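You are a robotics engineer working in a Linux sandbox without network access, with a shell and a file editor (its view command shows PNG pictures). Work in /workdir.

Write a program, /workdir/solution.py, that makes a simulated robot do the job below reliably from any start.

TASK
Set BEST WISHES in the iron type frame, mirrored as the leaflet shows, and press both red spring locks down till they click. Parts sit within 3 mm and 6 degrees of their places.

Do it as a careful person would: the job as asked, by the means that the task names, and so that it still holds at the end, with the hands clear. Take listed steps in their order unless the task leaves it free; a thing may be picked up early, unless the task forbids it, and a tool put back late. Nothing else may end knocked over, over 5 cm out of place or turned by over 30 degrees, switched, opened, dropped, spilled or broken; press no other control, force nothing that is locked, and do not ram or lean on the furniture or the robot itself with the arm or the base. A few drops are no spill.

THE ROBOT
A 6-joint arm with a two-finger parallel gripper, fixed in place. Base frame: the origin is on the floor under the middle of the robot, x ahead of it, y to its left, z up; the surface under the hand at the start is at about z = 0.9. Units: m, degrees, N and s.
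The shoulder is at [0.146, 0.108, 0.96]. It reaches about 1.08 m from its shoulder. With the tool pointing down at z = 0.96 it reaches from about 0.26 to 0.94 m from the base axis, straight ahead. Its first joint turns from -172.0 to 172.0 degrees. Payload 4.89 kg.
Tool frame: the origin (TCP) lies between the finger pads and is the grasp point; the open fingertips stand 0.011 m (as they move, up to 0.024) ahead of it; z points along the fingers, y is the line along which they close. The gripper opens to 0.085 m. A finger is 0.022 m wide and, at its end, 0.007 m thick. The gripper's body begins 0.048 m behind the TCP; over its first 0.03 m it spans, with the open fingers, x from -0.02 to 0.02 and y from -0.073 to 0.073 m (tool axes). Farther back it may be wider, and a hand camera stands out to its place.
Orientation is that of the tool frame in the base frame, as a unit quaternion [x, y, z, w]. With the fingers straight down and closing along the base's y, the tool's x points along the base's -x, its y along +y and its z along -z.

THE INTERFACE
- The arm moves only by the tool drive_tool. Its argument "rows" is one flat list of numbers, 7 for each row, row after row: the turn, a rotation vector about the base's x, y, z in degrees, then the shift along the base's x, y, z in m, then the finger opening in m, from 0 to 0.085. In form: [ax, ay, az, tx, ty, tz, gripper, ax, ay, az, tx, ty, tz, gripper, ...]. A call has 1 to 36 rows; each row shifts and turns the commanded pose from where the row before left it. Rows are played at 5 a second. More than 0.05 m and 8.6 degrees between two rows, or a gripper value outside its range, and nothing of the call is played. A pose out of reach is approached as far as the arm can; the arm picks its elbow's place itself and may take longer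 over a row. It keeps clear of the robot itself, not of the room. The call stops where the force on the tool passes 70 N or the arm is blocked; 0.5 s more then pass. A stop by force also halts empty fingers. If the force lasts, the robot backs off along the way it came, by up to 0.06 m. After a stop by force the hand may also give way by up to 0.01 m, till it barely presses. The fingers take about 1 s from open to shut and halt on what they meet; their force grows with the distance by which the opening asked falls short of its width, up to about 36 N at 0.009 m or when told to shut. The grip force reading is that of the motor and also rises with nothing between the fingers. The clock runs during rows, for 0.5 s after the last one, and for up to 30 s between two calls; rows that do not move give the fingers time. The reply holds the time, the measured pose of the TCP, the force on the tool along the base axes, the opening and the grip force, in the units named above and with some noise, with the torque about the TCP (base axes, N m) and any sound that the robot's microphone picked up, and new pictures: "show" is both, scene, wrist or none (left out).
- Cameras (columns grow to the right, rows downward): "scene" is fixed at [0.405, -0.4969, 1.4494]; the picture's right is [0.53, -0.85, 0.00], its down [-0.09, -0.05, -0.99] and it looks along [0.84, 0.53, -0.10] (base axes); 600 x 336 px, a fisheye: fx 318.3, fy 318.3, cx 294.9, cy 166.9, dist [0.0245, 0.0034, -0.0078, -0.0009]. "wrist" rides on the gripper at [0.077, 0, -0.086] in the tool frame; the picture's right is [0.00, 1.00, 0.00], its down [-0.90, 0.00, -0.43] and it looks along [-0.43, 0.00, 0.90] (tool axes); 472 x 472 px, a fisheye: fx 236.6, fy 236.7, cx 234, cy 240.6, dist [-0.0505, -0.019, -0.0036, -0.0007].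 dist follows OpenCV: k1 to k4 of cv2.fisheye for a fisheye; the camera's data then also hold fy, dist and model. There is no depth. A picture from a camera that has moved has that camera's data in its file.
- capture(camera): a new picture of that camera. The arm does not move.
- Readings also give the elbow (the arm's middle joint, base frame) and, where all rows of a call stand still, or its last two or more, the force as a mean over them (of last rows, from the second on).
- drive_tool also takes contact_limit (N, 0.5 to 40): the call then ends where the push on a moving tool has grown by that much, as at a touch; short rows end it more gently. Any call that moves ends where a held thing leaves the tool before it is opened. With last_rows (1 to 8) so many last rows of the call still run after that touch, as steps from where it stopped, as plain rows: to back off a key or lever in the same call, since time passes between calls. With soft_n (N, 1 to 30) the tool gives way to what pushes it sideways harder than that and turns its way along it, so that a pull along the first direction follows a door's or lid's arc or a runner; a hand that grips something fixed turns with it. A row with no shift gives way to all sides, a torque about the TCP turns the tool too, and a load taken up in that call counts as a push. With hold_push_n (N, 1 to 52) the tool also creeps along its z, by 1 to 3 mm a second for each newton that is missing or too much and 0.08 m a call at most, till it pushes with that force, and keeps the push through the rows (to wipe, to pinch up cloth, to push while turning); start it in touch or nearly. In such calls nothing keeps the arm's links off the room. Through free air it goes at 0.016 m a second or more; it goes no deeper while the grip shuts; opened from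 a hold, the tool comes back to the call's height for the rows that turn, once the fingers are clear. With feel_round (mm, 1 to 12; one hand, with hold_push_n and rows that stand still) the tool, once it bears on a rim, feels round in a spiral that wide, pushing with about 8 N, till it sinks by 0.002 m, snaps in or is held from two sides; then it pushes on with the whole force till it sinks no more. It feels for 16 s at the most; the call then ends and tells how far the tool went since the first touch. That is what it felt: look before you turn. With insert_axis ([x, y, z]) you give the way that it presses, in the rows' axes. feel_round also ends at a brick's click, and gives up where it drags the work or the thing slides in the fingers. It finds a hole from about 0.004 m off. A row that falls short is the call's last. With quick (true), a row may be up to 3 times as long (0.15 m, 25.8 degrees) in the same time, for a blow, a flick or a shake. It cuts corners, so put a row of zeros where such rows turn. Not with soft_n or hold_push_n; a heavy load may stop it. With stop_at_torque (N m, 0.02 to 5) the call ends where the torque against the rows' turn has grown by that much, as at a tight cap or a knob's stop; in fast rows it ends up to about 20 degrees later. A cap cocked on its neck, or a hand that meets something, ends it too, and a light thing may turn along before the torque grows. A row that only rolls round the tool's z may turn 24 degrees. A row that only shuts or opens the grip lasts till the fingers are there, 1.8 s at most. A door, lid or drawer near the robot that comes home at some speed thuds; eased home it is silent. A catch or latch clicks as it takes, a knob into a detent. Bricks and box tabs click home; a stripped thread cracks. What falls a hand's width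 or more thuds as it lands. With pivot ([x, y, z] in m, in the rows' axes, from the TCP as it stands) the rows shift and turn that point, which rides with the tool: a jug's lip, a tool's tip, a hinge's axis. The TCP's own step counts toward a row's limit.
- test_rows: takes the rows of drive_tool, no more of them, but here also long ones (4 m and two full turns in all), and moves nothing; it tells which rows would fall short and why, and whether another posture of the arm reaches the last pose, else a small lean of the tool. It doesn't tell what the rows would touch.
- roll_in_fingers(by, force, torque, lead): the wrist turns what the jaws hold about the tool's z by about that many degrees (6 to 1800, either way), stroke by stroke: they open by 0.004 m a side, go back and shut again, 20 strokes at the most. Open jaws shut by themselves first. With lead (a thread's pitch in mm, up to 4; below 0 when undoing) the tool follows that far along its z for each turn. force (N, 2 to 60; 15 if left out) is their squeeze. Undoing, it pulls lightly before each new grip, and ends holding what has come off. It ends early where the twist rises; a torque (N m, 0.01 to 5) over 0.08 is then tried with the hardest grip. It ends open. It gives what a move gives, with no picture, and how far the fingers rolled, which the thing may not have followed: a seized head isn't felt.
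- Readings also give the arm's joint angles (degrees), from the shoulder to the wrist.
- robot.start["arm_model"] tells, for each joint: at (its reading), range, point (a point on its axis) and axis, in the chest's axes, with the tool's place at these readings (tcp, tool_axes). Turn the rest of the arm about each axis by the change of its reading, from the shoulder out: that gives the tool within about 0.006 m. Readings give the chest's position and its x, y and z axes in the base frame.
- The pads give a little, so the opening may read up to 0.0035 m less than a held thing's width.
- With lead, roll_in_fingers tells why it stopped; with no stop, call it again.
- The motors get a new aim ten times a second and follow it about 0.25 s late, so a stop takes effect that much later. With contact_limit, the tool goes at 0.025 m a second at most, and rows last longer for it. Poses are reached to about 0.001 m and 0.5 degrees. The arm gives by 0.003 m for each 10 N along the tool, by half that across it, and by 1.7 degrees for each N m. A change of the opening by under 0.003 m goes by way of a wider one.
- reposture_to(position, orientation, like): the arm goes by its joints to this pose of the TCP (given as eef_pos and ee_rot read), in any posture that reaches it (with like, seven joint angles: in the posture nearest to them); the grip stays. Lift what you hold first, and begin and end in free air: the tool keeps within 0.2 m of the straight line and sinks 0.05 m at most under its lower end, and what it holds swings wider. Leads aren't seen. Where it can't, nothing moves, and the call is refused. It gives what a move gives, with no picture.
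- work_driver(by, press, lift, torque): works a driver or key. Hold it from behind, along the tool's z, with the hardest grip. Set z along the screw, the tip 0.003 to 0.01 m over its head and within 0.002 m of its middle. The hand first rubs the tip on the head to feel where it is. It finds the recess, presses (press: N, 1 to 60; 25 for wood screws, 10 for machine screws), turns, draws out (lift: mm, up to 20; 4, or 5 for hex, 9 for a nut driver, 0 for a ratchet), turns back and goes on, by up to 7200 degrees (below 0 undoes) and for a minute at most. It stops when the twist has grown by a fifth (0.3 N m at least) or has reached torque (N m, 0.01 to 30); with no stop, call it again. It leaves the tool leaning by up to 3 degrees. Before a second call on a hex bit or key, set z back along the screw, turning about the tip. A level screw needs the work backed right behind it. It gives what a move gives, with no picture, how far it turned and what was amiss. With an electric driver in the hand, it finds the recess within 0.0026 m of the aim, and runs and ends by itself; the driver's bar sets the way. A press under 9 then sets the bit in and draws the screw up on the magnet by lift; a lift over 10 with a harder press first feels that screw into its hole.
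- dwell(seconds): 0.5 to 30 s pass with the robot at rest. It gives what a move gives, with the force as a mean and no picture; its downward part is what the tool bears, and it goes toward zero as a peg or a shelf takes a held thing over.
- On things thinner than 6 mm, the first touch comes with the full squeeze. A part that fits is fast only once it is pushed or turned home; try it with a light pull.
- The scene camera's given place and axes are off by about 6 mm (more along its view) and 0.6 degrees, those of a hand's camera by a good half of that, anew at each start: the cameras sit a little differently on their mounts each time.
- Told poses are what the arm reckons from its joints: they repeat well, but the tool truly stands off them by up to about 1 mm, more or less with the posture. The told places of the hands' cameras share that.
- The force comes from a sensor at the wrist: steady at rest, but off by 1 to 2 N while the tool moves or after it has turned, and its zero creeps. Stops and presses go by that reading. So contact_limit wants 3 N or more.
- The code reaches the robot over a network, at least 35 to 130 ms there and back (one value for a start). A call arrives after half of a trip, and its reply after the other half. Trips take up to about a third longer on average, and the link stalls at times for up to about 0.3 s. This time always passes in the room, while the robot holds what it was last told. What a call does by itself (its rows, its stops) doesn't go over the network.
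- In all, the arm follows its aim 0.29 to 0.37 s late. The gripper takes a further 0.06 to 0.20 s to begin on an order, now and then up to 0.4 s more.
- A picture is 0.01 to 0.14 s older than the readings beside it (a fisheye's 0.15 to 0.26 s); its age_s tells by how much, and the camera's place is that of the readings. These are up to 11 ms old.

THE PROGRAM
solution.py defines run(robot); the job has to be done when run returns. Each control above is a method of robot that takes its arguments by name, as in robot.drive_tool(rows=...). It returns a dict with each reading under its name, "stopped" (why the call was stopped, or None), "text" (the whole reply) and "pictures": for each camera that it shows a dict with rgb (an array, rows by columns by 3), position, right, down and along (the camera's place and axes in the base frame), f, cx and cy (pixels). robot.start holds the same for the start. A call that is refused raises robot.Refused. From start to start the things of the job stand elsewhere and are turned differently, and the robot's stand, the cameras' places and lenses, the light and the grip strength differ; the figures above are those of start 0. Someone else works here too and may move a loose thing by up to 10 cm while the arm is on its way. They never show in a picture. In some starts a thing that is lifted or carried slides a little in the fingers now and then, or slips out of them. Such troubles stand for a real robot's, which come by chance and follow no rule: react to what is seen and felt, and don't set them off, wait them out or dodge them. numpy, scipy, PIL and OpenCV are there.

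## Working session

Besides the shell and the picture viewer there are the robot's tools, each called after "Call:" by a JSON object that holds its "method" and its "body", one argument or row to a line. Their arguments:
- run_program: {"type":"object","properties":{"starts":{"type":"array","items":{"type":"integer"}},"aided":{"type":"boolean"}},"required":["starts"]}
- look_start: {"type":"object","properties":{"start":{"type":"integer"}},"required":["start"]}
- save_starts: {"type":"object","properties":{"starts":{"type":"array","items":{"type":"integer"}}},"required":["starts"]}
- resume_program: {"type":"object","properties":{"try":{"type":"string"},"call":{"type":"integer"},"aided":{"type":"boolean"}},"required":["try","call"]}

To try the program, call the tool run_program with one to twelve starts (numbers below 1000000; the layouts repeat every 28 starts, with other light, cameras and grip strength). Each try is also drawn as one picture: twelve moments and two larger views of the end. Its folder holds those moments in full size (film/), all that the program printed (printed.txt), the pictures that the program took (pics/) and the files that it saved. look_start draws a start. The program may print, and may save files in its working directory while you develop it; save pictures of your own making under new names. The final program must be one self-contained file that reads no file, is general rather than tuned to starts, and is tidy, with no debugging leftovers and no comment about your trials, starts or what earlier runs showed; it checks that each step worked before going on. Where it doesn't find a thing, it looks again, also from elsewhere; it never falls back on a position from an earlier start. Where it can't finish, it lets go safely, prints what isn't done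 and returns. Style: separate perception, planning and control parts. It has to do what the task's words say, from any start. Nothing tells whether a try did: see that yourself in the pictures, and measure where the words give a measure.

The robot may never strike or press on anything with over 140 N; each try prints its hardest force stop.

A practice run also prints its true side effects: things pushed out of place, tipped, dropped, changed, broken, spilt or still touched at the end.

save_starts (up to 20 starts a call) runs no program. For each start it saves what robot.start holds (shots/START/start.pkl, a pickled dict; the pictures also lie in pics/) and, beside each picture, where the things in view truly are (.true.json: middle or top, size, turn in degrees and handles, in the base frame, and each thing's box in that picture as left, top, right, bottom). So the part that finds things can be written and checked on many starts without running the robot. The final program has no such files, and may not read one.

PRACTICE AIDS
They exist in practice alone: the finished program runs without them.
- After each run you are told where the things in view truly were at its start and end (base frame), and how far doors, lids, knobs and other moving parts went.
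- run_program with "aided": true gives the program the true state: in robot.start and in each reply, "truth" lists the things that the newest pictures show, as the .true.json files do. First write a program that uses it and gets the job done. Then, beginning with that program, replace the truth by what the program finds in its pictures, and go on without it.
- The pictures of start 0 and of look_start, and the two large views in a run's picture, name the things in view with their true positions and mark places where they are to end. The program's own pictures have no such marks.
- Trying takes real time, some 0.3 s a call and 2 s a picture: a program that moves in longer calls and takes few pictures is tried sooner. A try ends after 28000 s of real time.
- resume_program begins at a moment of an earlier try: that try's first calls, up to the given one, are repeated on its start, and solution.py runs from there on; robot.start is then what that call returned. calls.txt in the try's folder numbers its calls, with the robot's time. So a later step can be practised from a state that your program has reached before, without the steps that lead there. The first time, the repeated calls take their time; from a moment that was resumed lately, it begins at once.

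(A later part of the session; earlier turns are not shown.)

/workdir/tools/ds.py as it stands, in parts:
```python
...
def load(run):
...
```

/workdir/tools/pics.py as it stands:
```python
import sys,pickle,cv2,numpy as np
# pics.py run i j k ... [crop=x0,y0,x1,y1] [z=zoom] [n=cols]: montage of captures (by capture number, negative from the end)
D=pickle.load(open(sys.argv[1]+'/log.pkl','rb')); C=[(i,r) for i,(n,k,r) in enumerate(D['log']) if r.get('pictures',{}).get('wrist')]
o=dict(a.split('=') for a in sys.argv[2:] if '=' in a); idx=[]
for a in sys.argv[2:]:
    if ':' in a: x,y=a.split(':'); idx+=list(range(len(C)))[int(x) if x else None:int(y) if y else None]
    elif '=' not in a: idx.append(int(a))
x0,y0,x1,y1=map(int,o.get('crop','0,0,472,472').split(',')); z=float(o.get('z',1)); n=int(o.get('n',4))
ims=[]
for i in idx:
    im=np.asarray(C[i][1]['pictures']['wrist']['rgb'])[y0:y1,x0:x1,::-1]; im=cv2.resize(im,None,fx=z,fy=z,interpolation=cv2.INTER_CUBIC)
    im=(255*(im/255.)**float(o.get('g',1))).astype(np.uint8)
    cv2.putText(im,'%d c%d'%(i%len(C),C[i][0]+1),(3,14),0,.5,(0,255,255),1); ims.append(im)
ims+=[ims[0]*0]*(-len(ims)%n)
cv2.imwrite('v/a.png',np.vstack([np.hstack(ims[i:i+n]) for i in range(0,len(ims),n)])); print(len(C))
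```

```bash
cd /workdir; python - <<'E'
import pickle
for r in ('010_start8','011_start8','012_start8'):
    D=pickle.load(open(f'runs/{r}/log.pkl','rb'))
    for i,(n,k,x) in enumerate(D['log']):
        if x.get('heard'): print(r,i,x['heard'],x['text'][:700] if i<70 else '')
E
python tools/pics.py runs/012_start8 -6 -3 -2 -1 crop=106,90,366,350 z=1.7 g=.7; ls runs/012_start8/film
```

```text
012_start8 53 snap time: 462.5
eef_pos: [0.5902, -0.191, 0.958]
ee_rot: [0.923, 0.384, -0.002, -0.002]
contact_force: [0.7, 0.5, 0.2]
ft_torque: [-0.06, 0.1, 0.0]
grip_width: 0.0
finger_force: 17.9
joint angles: [-33.6, 13.2, 0.0, 103.0, 116.0, 90.0, 101.2]
elbow: [0.1449, -0.0481, 1.374]
joints allow a turn about the tool's z of: [70.0, -270.0]
chest position: [0.0, -0.0, 0.96]
chest axes: [[1.0, 0.0, 0.0], [0.0, 1.0, 0.0], [0.0, 0.0, 1.0]]
heard: snap
stopped in row 9: the force on the tool changed by as much as was asked; the commanded pose now lies on the row's line, as far along as the tool got
012_start8 73 snap 
17
00_0s.png
01_27s.png
02_49s.png
03_77s.png
04_100s.png
05_129s.png
06_174s.png
07_216s.png
08_275s.png
09_342s.png
10_425s.png
11_511s.png
```

View /workdir/v/a.png

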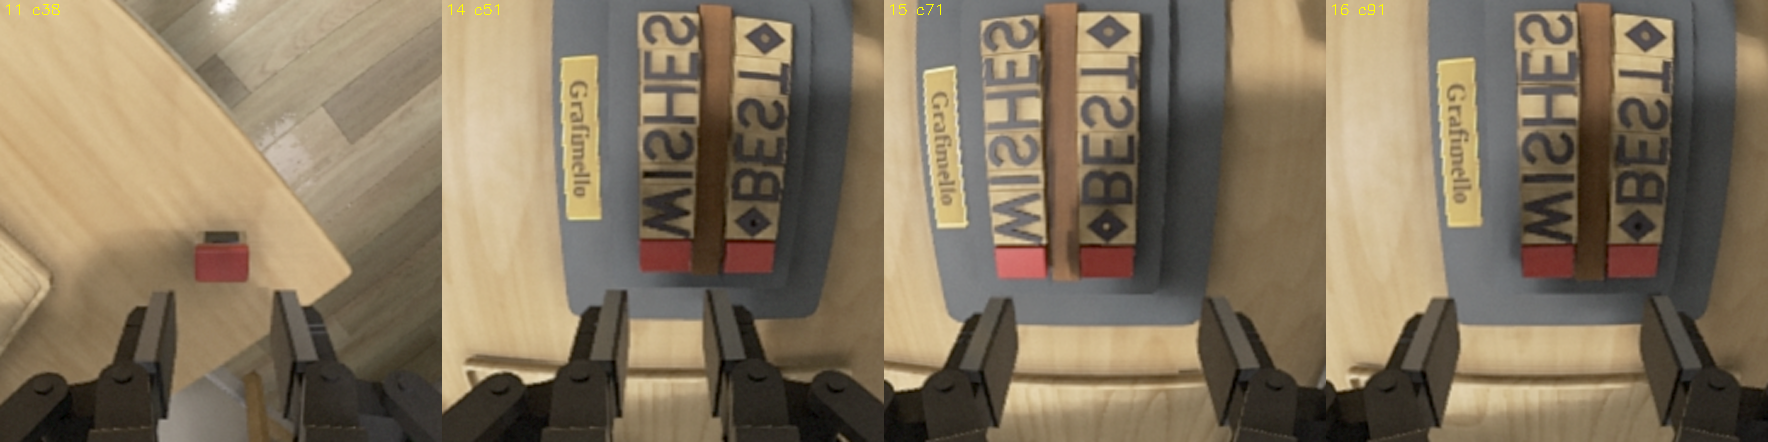

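View /workdir/runs/012_start8/film.png

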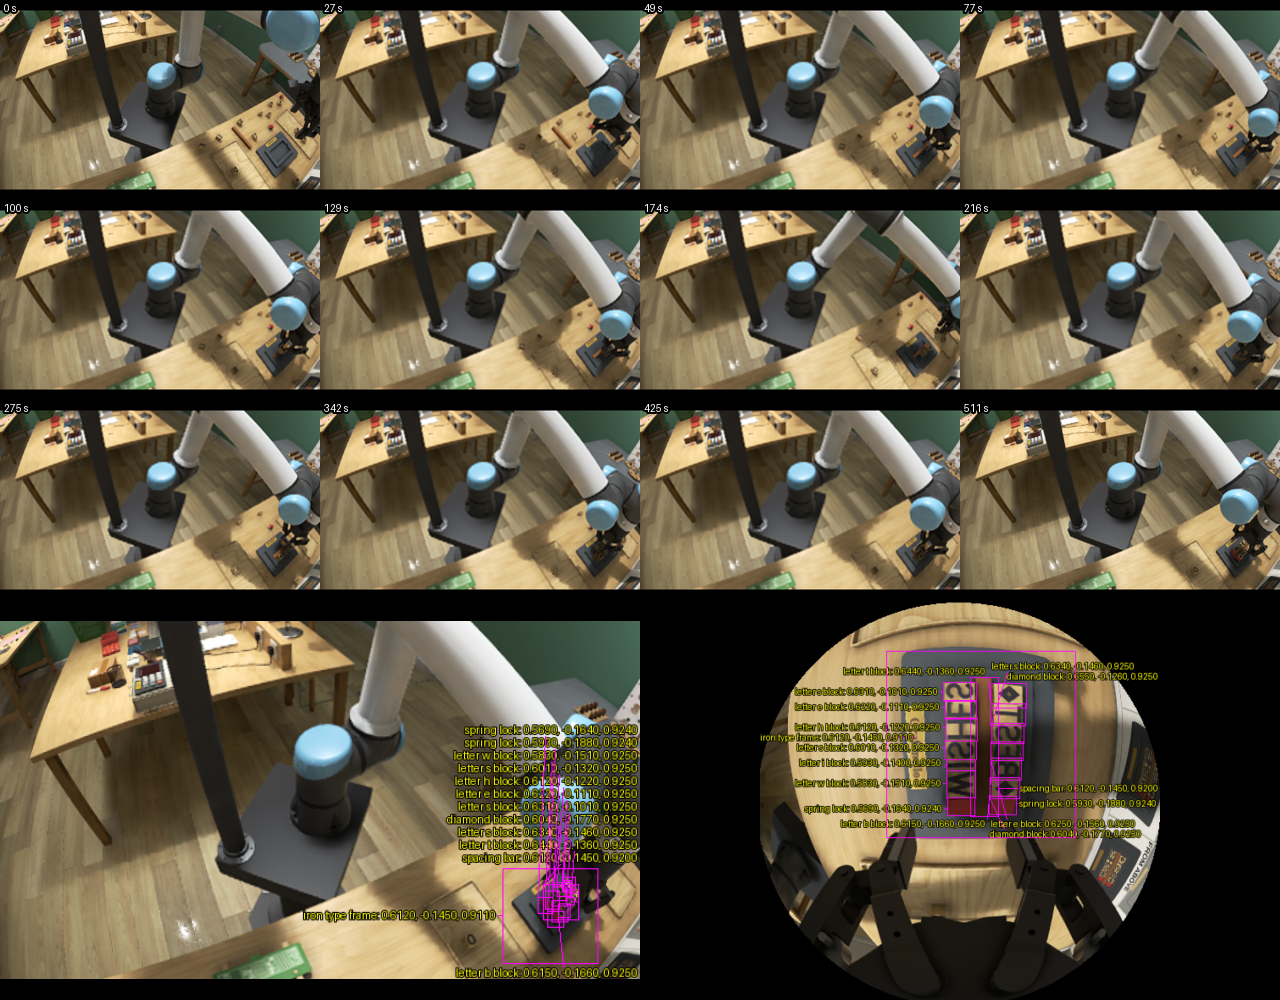

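```bash
cd /workdir && ls -la . src tools && cat tools/mk.sh && cat src/0_head.py src/a_geometry.py src/b_view.py
```

```text
.:
total 84
drwxr-xr-x 10 agent agent  4096 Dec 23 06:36 .
drwxr-xr-x 22 root  root   4096 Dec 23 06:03 ..
drwxr-xr-x  2 agent agent  4096 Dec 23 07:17 __pycache__
drwxr-xr-x  2 agent agent  4096 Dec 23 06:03 pics
drwxr-xr-x 27 agent agent  4096 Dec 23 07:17 runs
drwxr-xr-x 22 agent agent  4096 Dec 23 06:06 shots
-rw-r--r--  1 agent agent 44578 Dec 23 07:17 solution.py
drwxr-xr-x  2 agent agent  4096 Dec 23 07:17 src
drwxr-xr-x  3 agent agent  4096 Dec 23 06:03 start0
drwxr-xr-x  2 agent agent  4096 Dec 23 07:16 tools
drwxr-xr-x  2 agent agent  4096 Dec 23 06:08 v

src:
total 132
drwxr-xr-x  2 agent agent  4096 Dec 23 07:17 .
drwxr-xr-x 10 agent agent  4096 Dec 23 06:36 ..
-rw-r--r--  1 agent agent   631 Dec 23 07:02 0_head.py
-rw-r--r--  1 agent agent  1818 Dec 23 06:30 a_geometry.py
-rw-r--r--  1 agent agent  6262 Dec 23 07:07 b_view.py
-rw-r--r--  1 agent agent  4493 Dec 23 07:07 c_frame.py
-rw-r--r--  1 agent agent  3769 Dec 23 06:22 core0.py
-rw-r--r--  1 agent agent 14178 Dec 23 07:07 d_parts.py
-rw-r--r--  1 agent agent 37090 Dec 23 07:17 dev.py
-rw-r--r--  1 agent agent  3614 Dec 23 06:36 e_kinematics.py
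-rw-r--r--  1 agent agent  4132 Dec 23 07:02 f_plan.py
-rw-r--r--  1 agent agent  1962 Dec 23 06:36 g_arm.py
-rw-r--r--  1 agent agent  1790 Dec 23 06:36 x_collect.py
-rw-r--r--  1 agent agent  5919 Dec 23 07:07 x_exp.py
-rw-r--r--  1 agent agent  6825 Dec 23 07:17 x_exp2.py
-rw-r--r--  1 agent agent   663 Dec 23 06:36 z_log.py

tools:
total 96
drwxr-xr-x  2 agent agent 4096 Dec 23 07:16 .
drwxr-xr-x 10 agent agent 4096 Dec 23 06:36 ..
-rw-r--r--  1 agent agent 1385 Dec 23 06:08 base.py
-rw-r--r--  1 agent agent 3680 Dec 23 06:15 bundle.py
-rw-r--r--  1 agent agent 1271 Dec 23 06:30 cal.py
-rw-r--r--  1 agent agent 1464 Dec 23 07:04 ds.py
-rw-r--r--  1 agent agent 2253 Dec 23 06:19 ff.py
-rw-r--r--  1 agent agent 1371 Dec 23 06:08 fish.py
-rw-r--r--  1 agent agent 1108 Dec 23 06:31 gl.py
-rw-r--r--  1 agent agent 1832 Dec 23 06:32 gl2.py
-rw-r--r--  1 agent agent  962 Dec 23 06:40 gl3.py
-rw-r--r--  1 agent agent 1362 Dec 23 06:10 leaf.py
-rwxr-xr-x  1 agent agent  214 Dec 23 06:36 mk.sh
-rw-r--r--  1 agent agent  829 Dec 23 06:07 mont.py
-rw-r--r--  1 agent agent 1073 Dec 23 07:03 pics.py
-rw-r--r--  1 agent agent 1023 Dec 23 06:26 steps.py
-rw-r--r--  1 agent agent 1294 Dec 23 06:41 t1.py
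-rw-r--r--  1 agent agent 1289 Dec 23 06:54 t2.py
-rw-r--r--  1 agent agent 1514 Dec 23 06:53 t3.py
-rw-r--r--  1 agent agent  641 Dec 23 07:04 t4.py
-rw-r--r--  1 agent agent 1383 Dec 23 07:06 t5.py
-rw-r--r--  1 agent agent 1017 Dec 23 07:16 t6.py
-rw-r--r--  1 agent agent 1039 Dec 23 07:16 t7.py
-rw-r--r--  1 agent agent  515 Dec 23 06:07 truths.py
#!/bin/bash
# mk.sh main-part : dev build with logging
cd /workdir
cat src/0_head.py src/[a-g]_*.py > src/dev.py
cat src/dev.py "$@" src/z_log.py > solution.py
python -m py_compile solution.py && wc -l solution.py
import functools
import itertools

import cv2
import numpy as np
from scipy import ndimage
from scipy.optimize import least_squares
from scipy.spatial.transform import Rotation

PLATE = (90.0, 65.0, 13.0)      # half length, half width and height of the frame's plate
POCKET = (51.0, 27.8)           # half length and half width
NOTCH = (56.4, 6.3)
RIM = 23.0
CAMERA = np.array([77.0, 0.0, -86.0])       # the wrist camera's place in the tool frame
STILL = ((0, 0, 0), (0, 0, 0))
LEAFLET = (420.0, 310.0, 30.0)  # width, length up its slope, and how far it leans back
CHASE = (66.0, 41.0)
FINGER = 22.0
ROWS = ("*BEST*", "WISHES")
# ----------------------------------------------------------------------------
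# Geometry. Lengths are in millimetres and angles in degrees throughout.
# ----------------------------------------------------------------------------

UP = np.array([0.0, 0.0, 1.0])


def turn(vector):
    """The rotation matrix of a rotation vector."""
    return cv2.Rodrigues(np.radians(np.asarray(vector, float)))[0]


def turn_vector(matrix):
    return Rotation.from_matrix(matrix).as_rotvec(degrees=True)


def wrap(angle):
    return (angle + 180.0) % 360.0 - 180.0


def bearing(vector):
    return float(np.degrees(np.arctan2(vector[1], vector[0])))


def unit(vectors):
    return vectors / np.maximum(np.linalg.norm(vectors, axis=-1, keepdims=True), 1e-9)


def lattice(*axes):
    """All combinations of the given coordinates, as rows."""
    return np.stack(np.meshgrid(*axes, indexing="ij"), -1).reshape(-1, len(axes)).astype(float)


class Pose:
    """A rigid placement; called on points, it maps them into its parent's axes."""

    def __init__(self, rotation=None, position=(0, 0, 0)):
        self.R = np.eye(3) if rotation is None else np.array(rotation, float)
        self.t = np.array(position, float)

    @staticmethod
    def level(position, yaw=0.0):
        return Pose(turn(UP * yaw), position)

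    def __mul__(self, other):
        return Pose(self.R @ other.R, self(other.t))

    def __call__(self, points):
        return np.asarray(points, float) @ self.R.T + self.t

    def inverse(self):
        return Pose(self.R.T, -self.R.T @ self.t)

    def moved(self, shift, spin=(0, 0, 0)):
        """Shifted along the parent's axes, and turned about them where it stands."""
        return Pose(turn(spin) @ self.R, self.t + shift)

    @property
    def yaw(self):
        return bearing(self.R[:, 0])
# ----------------------------------------------------------------------------
# Perception
# ----------------------------------------------------------------------------

def tool_pose(reply):
    return Pose(Rotation.from_quat(reply["ee_rot"]).as_matrix(), 1000 * np.array(reply["eef_pos"]))


class View:
    """One picture of the wrist camera and the place that it was taken from."""

    def __init__(self, reply, mount=None):
        self.picture = picture = reply["pictures"]["wrist"]
        self.tool = tool_pose(reply)
        self.opening = 1000 * reply["grip_width"]
        self.told_axes = np.array([picture[k] for k in ("right", "down", "along")], float).T
        self.rgb = np.asarray(picture["rgb"], np.float32)
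        self.maps = {}
        told_offset = (1000 * np.array(picture["position"]) - self.tool.t) @ self.told_axes
        self.remount(np.r_[told_offset, 0, 0, 0] if mount is None else mount)

    def remount(self, mount):
        """Set the camera's offset from the TCP and its twist against its told axes."""
        self.mount = mount
        self.camera = Pose(self.told_axes, self.tool.t) * Pose(turn(mount[3:]), mount[:3])

    def project(self, points):
        local = (np.asarray(points, float) - self.camera.t) @ self.camera.R
        radius = np.maximum(np.hypot(local[..., 0], local[..., 1]), 1e-9)
        angle = np.minimum(np.arctan2(radius, local[..., 2]), 1.3)
        (k1, k2, k3, k4), square = self.picture["dist"], angle * angle
        scale = angle * (1 + square * (k1 + square * (k2 + square * (k3 + square * k4)))) / radius
        return np.stack([self.picture["cx"] + self.picture["f"] * scale * local[..., 0],
                         self.picture["cy"] + self.picture["fy"] * scale * local[..., 1]], -1)

    def feature(self, name):
        if name not in self.maps:
            red, green, blue = np.moveaxis(self.rgb + 4, 2, 0)
            self.maps[name] = np.ascontiguousarray({
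                "light": lambda: (red + green) / 2,
                "bare": lambda: red - 0.55 * blue,
                "wood": lambda: red - blue,
                "warmth": lambda: np.log(red / blue),
                "red": lambda: red - green,
                "redness": lambda: np.log(red / green),
                "clear": self.unmasked}[name](), np.float32)
        return self.maps[name]

    def wood_redness(self):
        wood = (self.feature("warmth") > 0.25) & (self.feature("clear") > 0.5)
        return float(np.median(self.feature("redness")[wood])) if wood.any() else 0.15

    def unmasked(self):
        """1 where the picture shows the room, 0 on the hand and outside the lens's circle."""
        mask = np.zeros(self.rgb.shape[:2], np.uint8)
        centre = int(self.picture["cx"]), int(self.picture["cy"])
        cv2.circle(mask, centre, min(mask.shape) // 2 - 10, 1, -1)
        for low, high in hand_boxes(self.opening)[:-2]:
            for ys in itertools.pairwise(np.linspace(low[1], high[1], 2 + int((high[1] - low[1]) / 20))):
                pixels = self.project(self.tool(lattice((low[0], high[0]), ys, (low[2], high[2]))))
                cv2.fillConvexPoly(mask, cv2.convexHull(np.round(pixels).astype(np.int32)), 0)
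        return mask

    def at_pixels(self, name, pixels):
        flat = pixels.reshape(-1, pixels.shape[-2], 2).astype(np.float32)
        method = cv2.INTER_NEAREST if name == "clear" else cv2.INTER_CUBIC
        return cv2.remap(self.feature(name), flat, None, method).reshape(pixels.shape[:-1])

    def sample(self, name, points):
        return self.at_pixels(name, self.project(points))

    def shows(self, points):
        return self.sample("clear", np.atleast_2d(points)) > 0.5

    def edges(self, name, points, along, outward, reach, sign=1):
        """Seek, across each modelled edge point, the steepest outward rise of a feature.

        Gives the pixels found, the picture's normals there and the slopes."""
        pixels = self.project(points)
        tangent = unit(self.project(points + 0.1 * along) - pixels)
        normal = tangent[:, ::-1] * [1, -1]
        normal *= np.sign(((self.project(points + 0.1 * outward) - pixels) * normal).sum(1))[:, None]
        steps = np.arange(-reach - 2, reach + 2.01, 0.25)
        line = pixels[:, None] + steps[:, None] * normal[:, None]
        profile = np.mean([self.at_pixels(name, line + side * tangent[:, None])
                           for side in (-1.5, -0.5, 0.5, 1.5)], 0)
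        slope = 4 * sign * ndimage.gaussian_filter1d(profile, 2.5, axis=1, order=1, mode="nearest")
        peak = 8 + slope[:, 8:-8].argmax(1)
        before, top, after = (slope[np.arange(len(peak)), peak + k] for k in (-1, 0, 1))
        bend = np.minimum(before - 2 * top + after, -1e-6)
        offset = steps[peak] + 0.25 * np.clip(0.5 * (before - after) / bend, -1, 1)
        found = pixels + offset[:, None] * normal
        valid = (top >= before) & (top >= after) & (self.at_pixels("clear", found) > 0.5)
        return found, normal, np.where(valid, top, 0)


def hand_boxes(opening):
    """Boxes (low and high corner, tool axes) that hold the fingers, the body and the camera."""
    half, tip = opening / 2, fingertip_reach(opening)
    boxes = []
    for side in (-1, 1):
        for width, inner, outer, back, front in ((11, half, half + 7, 14, 0),
                                                 (11, half, half + 13, 36, 14),
                                                 (19, half + 4, half + 30, 62, 36)):
            ys = sorted((side * inner, side * outer))
            boxes.append(((-width, ys[0], tip - back), (width, ys[1], tip - front)))
    boxes.append(((-20, -66, -78), (20, 66, -48)))
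    boxes.append(((-57, -45, -300), (44, 45, -78)))
    boxes.append(((44, -20, -130), (100, 20, -84)))
    return boxes


def fingertip_reach(opening):
    """How far the fingertips stand ahead of the TCP."""
    return float(np.interp(opening, (0, 20, 40, 60, 85), (23.7, 23.4, 21.7, 18.2, 11.0)))


def box_points(low, high, spacing):
    """Points spread over the faces of a box."""
    points = lattice(*(np.linspace(a, b, 2 + int((b - a) / spacing)) for a, b in zip(low, high)))
    return points[(np.isclose(points, low) | np.isclose(points, high)).any(1)]
```

```bash
cd /workdir && cat src/c_frame.py src/e_kinematics.py src/f_plan.py src/g_arm.py
```

```text
def rim_points(half_x, half_y, z, margin, spacing=4.0):
    """Points on a level rectangle's sides, with their directions along and outward."""
    points, outward = [], []
    for side in (-1, 1):
        for x in np.linspace(margin - half_x, half_x - margin, max(2, int(2 * half_x / spacing))):
            points.append((x, side * half_y, z))
            outward.append((0, side, 0))
        for y in np.linspace(margin - half_y, half_y - margin, max(2, int(2 * half_y / spacing))):
            points.append((side * half_x, y, z))
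            outward.append((side, 0, 0))
    outward = np.array(outward, float)
    return np.array(points, float), np.cross(outward, UP), outward


def search_frame(view, table):
    """The frame's rough pose from its cold plate and brass label on warm wood, and a score."""
    cell, origin = 4.0, np.r_[view.camera.t[:2], table + PLATE[2]]
    steps = cell * np.arange(-125, 126)
    points = (origin + lattice(steps, steps, [0])).reshape(len(steps), len(steps), 3)
    warmth = np.clip(view.sample("warmth", points), -0.2, 0.7)
    warmth[~view.shows(points)] = 0.3
    best = (-1.0, None)
    window = lattice(cell * np.arange(-35, 36), cell * np.arange(-35, 36), [0])
    for yaw in range(0, 360, 5):
        x, y, _ = np.moveaxis((window @ turn(UP * yaw)).reshape(71, 71, 3), 2, 0)
        inside = ((abs(x) < PLATE[0] + 20) & (abs(y) < PLATE[1] + 20)).astype(np.float32)
        warm = (abs(x) > PLATE[0]) | (abs(y) > PLATE[1]) | ((abs(x) < 36) & (abs(y + 53.5) < 7.5))
        pattern = (warm - (warm * inside).sum() / inside.sum()) * inside
        pattern = (pattern / np.linalg.norm(pattern)).astype(np.float32)
        spread = (cv2.filter2D(warmth * warmth, -1, inside)
                  - cv2.filter2D(warmth, -1, inside) ** 2 / inside.sum())
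        score = cv2.filter2D(warmth, -1, pattern) / np.sqrt(np.maximum(spread, 0.01 * inside.sum()))
        peak = np.unravel_index(score.argmax(), score.shape)
        if score[peak] > best[0]:
            best = (float(score[peak]), Pose.level(np.r_[points[peak][:2], table], yaw))
    return best[1], best[0]


def frame_edges(view, frame, reach, empty):
    """The plate's outline, and the rim of the pocket if that is empty, as found in a view."""
    eye = frame.inverse()(view.camera.t)
    points, along, outward = rim_points(*PLATE, margin=12)
    use = ((eye - points) * outward).sum(1) < 10
    sets = [("wood", points[use], along[use], outward[use])]
    if empty:
        points, along, outward = rim_points(*POCKET, RIM, margin=3)
        use = (((eye - points) * outward).sum(1) < -12) & (abs(points[:, 1]) > NOTCH[1] + 2)
        sets.append(("light", points[use], along[use], outward[use]))
    found = []
    for name, points, along, outward in sets:
        pixels, normals, slopes = view.edges(
            name, frame(points), along @ frame.R.T, outward @ frame.R.T, reach)
        found.append(np.c_[points, pixels, normals][slopes > 4])
    return np.vstack(found)


def edge_errors(view, pose, edges):
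    return ((view.project(pose(edges[:, :3])) - edges[:, 3:5]) * edges[:, 5:7]).sum(1)


def fit_frame(view, frame, reaches=(8, 3, 2)):
    """Refine the frame's pose in one view; None if its outline isn't there."""
    for reach in reaches:
        edges = frame_edges(view, frame, reach, empty=False)
        if len(edges) < 40:
            return None
        fit = least_squares(
            lambda p: np.r_[edge_errors(view, frame.moved(p[:3], UP * p[3]), edges), 0.03 * p],
            np.zeros(4), loss="cauchy", f_scale=max(0.4, reach / 6))
        frame = frame.moved(fit.x[:3], UP * fit.x[3])
    return frame if np.mean(abs(fit.fun) < 0.7) > 0.6 else None


def calibrate(views, frame):
    """Fit the camera's mount and the empty frame's place to views from several sides."""
    mount = views[0].mount
    for reach in (10, 4, 2):
        edges = [frame_edges(view, frame, reach, empty=reach < 10) for view in views]

        def errors(p):
            placed = frame.moved(np.r_[p[6:8], 0], UP * p[8])
            for view in views:
                view.remount(mount + p[:6])
            return np.concatenate([edge_errors(v, placed, e) for v, e in zip(views, edges)] + [0.02 * p])

        fit = least_squares(errors, np.zeros(9), loss="cauchy", f_scale=max(0.4, reach / 6))
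        residual = float(np.median(abs(errors(fit.x))))
        mount, frame = mount + fit.x[:6], frame.moved(np.r_[fit.x[6:8], 0], UP * fit.x[8])
    return mount, frame, residual


# ----------------------------------------------------------------------------
# Planning
# ----------------------------------------------------------------------------

def hand_rotation(heading, lean=0.0):
    """Fingers down and the camera looking along the heading; a lean tips the fingers that way."""
    return turn(UP * heading) @ turn((0, 180 - lean, 0))


def heading_of(pose):
    return wrap(bearing(pose.R[:, 1]) - 90)


def camera_at(position, heading, lean=0.0):
    """The tool pose that brings the wrist camera to a position."""
    rotation = hand_rotation(heading, lean)
    return Pose(rotation, position - rotation @ CAMERA)


class Kinematics:
    """The arm's joints, to tell which tool poses it can take."""

    MARGINS = np.array([5, 5, 14, 5, 40, 4])

    def __init__(self, start):
        model = start["arm_model"]
        joints = [i for i, axis in enumerate(model["axis"]) if np.any(axis)]
        chest = np.array(start["chest position"])
        self.axes = unit(np.array(model["axis"])[joints])
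        self.points = 1000 * (np.array(model["point"])[joints] + chest)
        self.readings = np.array(model["at"])[joints]
        self.ranges = np.array(model["range"])[joints]
        self.tool = Pose(tool_pose(start).R, 1000 * (np.array(model["tcp"]) + chest))

    def forward(self, angles):
        """The tool pose and its Jacobian."""
        link, axes, points = Pose(), [], []
        for axis, point, angle in zip(self.axes, self.points, angles - self.readings):
            axes.append(link.R @ axis)
            points.append(link(point))
            rotation = turn(axis * angle)
            link = link * Pose(rotation, point - rotation @ point)
        tool = link * self.tool
        return tool, np.c_[np.cross(axes, tool.t - np.array(points)) / 1000, axes].T

    def swing(self, position):
        """Roughly the first joint's angle with the hand over a position."""
        def angle(point):
            arm = (point - self.points[0])[:2]
            offset = (self.tool.t - self.points[0]) @ self.axes[1]
            return bearing(arm) - np.degrees(np.arcsin(np.clip(offset / np.linalg.norm(arm), -1, 1)))
        return self.readings[0] + wrap(angle(position) - angle(self.tool.t))

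    def reaches(self, pose):
        angles = self.readings.copy()
        angles[0] = self.swing(pose.t)
        angles[5] = wrap(angles[0] - heading_of(pose))
        for _ in range(25):
            tool, jacobian = self.forward(angles)
            error = np.r_[(pose.t - tool.t) / 1000, cv2.Rodrigues(pose.R @ tool.R.T)[0].ravel()]
            if abs(error).max() < 3e-4:
                return bool(np.all((angles > self.ranges[:, 0] + self.MARGINS)
                                   & (angles < self.ranges[:, 1] - self.MARGINS)))
            step = np.linalg.solve(jacobian.T @ jacobian + 1e-5 * np.eye(6), jacobian.T @ error)
            angles += np.degrees(step) * min(1, 0.35 / abs(step).max())
        return False

    def path(self, start, end, stride):
        """Poses from start to end, turning the way round that the last joint can follow."""
        first, last = (self.swing(p.t) + wrap(heading_of(p) - self.swing(p.t)) for p in (start, end))
        tilted = turn(UP * -first) @ start.R
        tilt = turn_vector(turn(UP * -last) @ end.R @ tilted.T)
        count = max(np.linalg.norm(end.t - start.t) / stride, (abs(last - first) + np.linalg.norm(tilt)) / 8)
        return [Pose(turn(UP * (first + k * (last - first))) @ turn(k * tilt) @ tilted,
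                     start.t + k * (end.t - start.t)) for k in np.linspace(0, 1, int(count) + 2)[1:]]


def layout():
    """The parts in the leaflet's order, each with its pose in the frame."""
    slots, ends = [Part(BAR, Pose.level((0, 0, PLATE[2] + BAR.size[2])))], []
    for side, text in zip((1, -1), ROWS):
        x, y = -POCKET[0], side * (POCKET[1] + BAR.size[1] / 2) / 2
        for kind in (LETTERS[name] for name in reversed(text)):
            slots.append(Part(kind, Pose.level((x + kind.size[0] / 2, y, PLATE[2] + kind.size[2]))))
            x += kind.size[0]
        ends.append(Part(LOCK, Pose.level(((x + POCKET[0]) / 2, y, PLATE[2] + LOCK.size[2]))))
    return slots + ends


def box_distance(points, box):
    """How far the nearest of some points is from a box; below zero inside it."""
    pose, low, high = box
    local = pose.inverse()(points)
    outside = np.maximum(low - local, local - high)
    return float((np.linalg.norm(np.maximum(outside, 0), axis=1) + np.minimum(outside.max(1), 0)).min())


@functools.cache
def hand_points(opening):
    return np.vstack([box_points(low, high, 4 if high[2] > 0 else 14) for low, high in hand_boxes(opening)])


class Bench:
    """What is known of the work place: the table's height, the frame, the leaflet and the parts."""

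    def __init__(self):
        self.table = 900.0
        self.frame = self.leaflet = None
        self.loose = []
        self.seated = []        # with their poses in the frame

    def in_frame(self, slot):
        return Part(slot.kind, self.frame * slot.pose)

    def obstacles(self, ignore=None):
        boxes = [(self.frame, (-PLATE[0], -PLATE[1], 0), PLATE)]
        for axis, side in itertools.product((0, 1), (-1, 1)):
            low, high = [-CHASE[0], -CHASE[1], 0], [*CHASE, RIM]
            low[axis], high[axis] = sorted((side * POCKET[axis], side * CHASE[axis]))
            boxes.append((self.frame, low, high))
        if self.leaflet:
            width, length, lean = LEAFLET
            page = self.leaflet * Pose(turn((-lean, 0, 0)))
            boxes.append((page, (-width / 2 - 6, -5, -80), (width / 2 + 6, 150, length)))
        parts = [part for part in self.loose if part is not ignore] + [self.in_frame(s) for s in self.seated]
        return boxes + [part.box for part in parts]

    def clearance(self, tool, opening, ignore=None):
        """The room between the hand at a pose and everything else."""
        points = tool(hand_points(round(opening)))
        low = points[points[:, 2] < self.table + 70]
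        gaps = [points[:, 2].min() - self.table]
        for box in self.obstacles(ignore):
            if box[2][2] > 100:
                gaps.append(box_distance(points, box))
            elif len(low) and np.linalg.norm(box[0].t[:2] - tool.t[:2]) < 260:
                gaps.append(box_distance(low, box))
        return min(gaps)


class Grasp:
    """A tool pose round a part, the width between the fingers there and the way up from it."""

    def __init__(self, tool, width, lean):
        self.tool, self.width, self.lean = tool, width, lean
        self.opening = width + 11
        self.way = unit(UP - tool.R[:, 2])

    def above(self, height):
        return self.tool.moved(self.way * height / self.way[2])


def grasp_at(part, closing, width, lean, offset, depth):
    """Close along a level direction, with the fingertips a depth under the part's top."""
    rotation = hand_rotation(bearing(closing) - 90, lean)
    top = part.centre[2] + abs(part.pose.R[2]) @ part.kind.size / 2
    tips = np.r_[part.centre[:2], top - depth] + offset
    return Grasp(Pose(rotation, tips - rotation[:, 2] * fingertip_reach(width)), width, lean)


def setting_grasps(part):
    """Grasps of an upright part that leave its foot and its left side free for the frame."""
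    along, closing = part.pose.R[:, 0], part.pose.R[:, 1]
    width, depth, _ = part.kind.size
    overhang = 0 if part.kind is BAR else FINGER / 2 + 1 - width / 2
    for side in (1, -1):
        for way in (1, -1) if part.kind.symmetric else (1,):
            if side == way or not part.kind.symmetric:
                yield grasp_at(part, side * closing, depth, 0, way * along * overhang, 9 if part.kind is BAR else 7)


# ----------------------------------------------------------------------------
# Control
# ----------------------------------------------------------------------------

class Arm:
    """Moves of the tool in the base frame, and what the robot tells of them."""

    def __init__(self, robot):
        self.robot, self.reply = robot, robot.start
        self.kinematics = Kinematics(robot.start)
        self.opening = 85.0
        self.mount = View(robot.start).mount

    @property
    def pose(self):
        return tool_pose(self.reply)

    @property
    def width(self):
        return 1000 * self.reply["grip_width"]

    def play(self, steps, **options):
        """Play (turn, shift) steps; gives the reason if the robot stopped on the way."""
        rows = [[*spin, *np.divide(shift, 1000), self.opening / 1000] for spin, shift in steps]
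        for first in range(0, len(rows), 36):
            self.reply = self.robot.drive_tool(rows=np.ravel(rows[first:first + 36]).tolist(), **options)
            if self.reply["stopped"]:
                return self.reply["stopped"]
        return None

    def move(self, *poses, stride=40.0, rest=0, **options):
        track = [self.pose]
        for pose in poses:
            track += self.kinematics.path(track[-1], pose, stride)
        steps = [(turn_vector(b.R @ a.R.T), b.t - a.t) for a, b in zip(track, track[1:])]
        return self.play(steps + [STILL] * rest, **options)

    def shift(self, shift, **options):
        return self.move(self.pose.moved(shift), **options)

    def feel(self, shift, force=4.0, stride=2.0):
        """Move gently; tells whether the tool met something."""
        return self.shift(shift, stride=stride, contact_limit=force) is not None

    def grip(self, opening):
        self.opening = opening
        self.play([STILL])

    def look(self):
        self.reply = {**self.reply, **self.robot.capture(camera="wrist")}
        return View(self.reply, self.mount)
```

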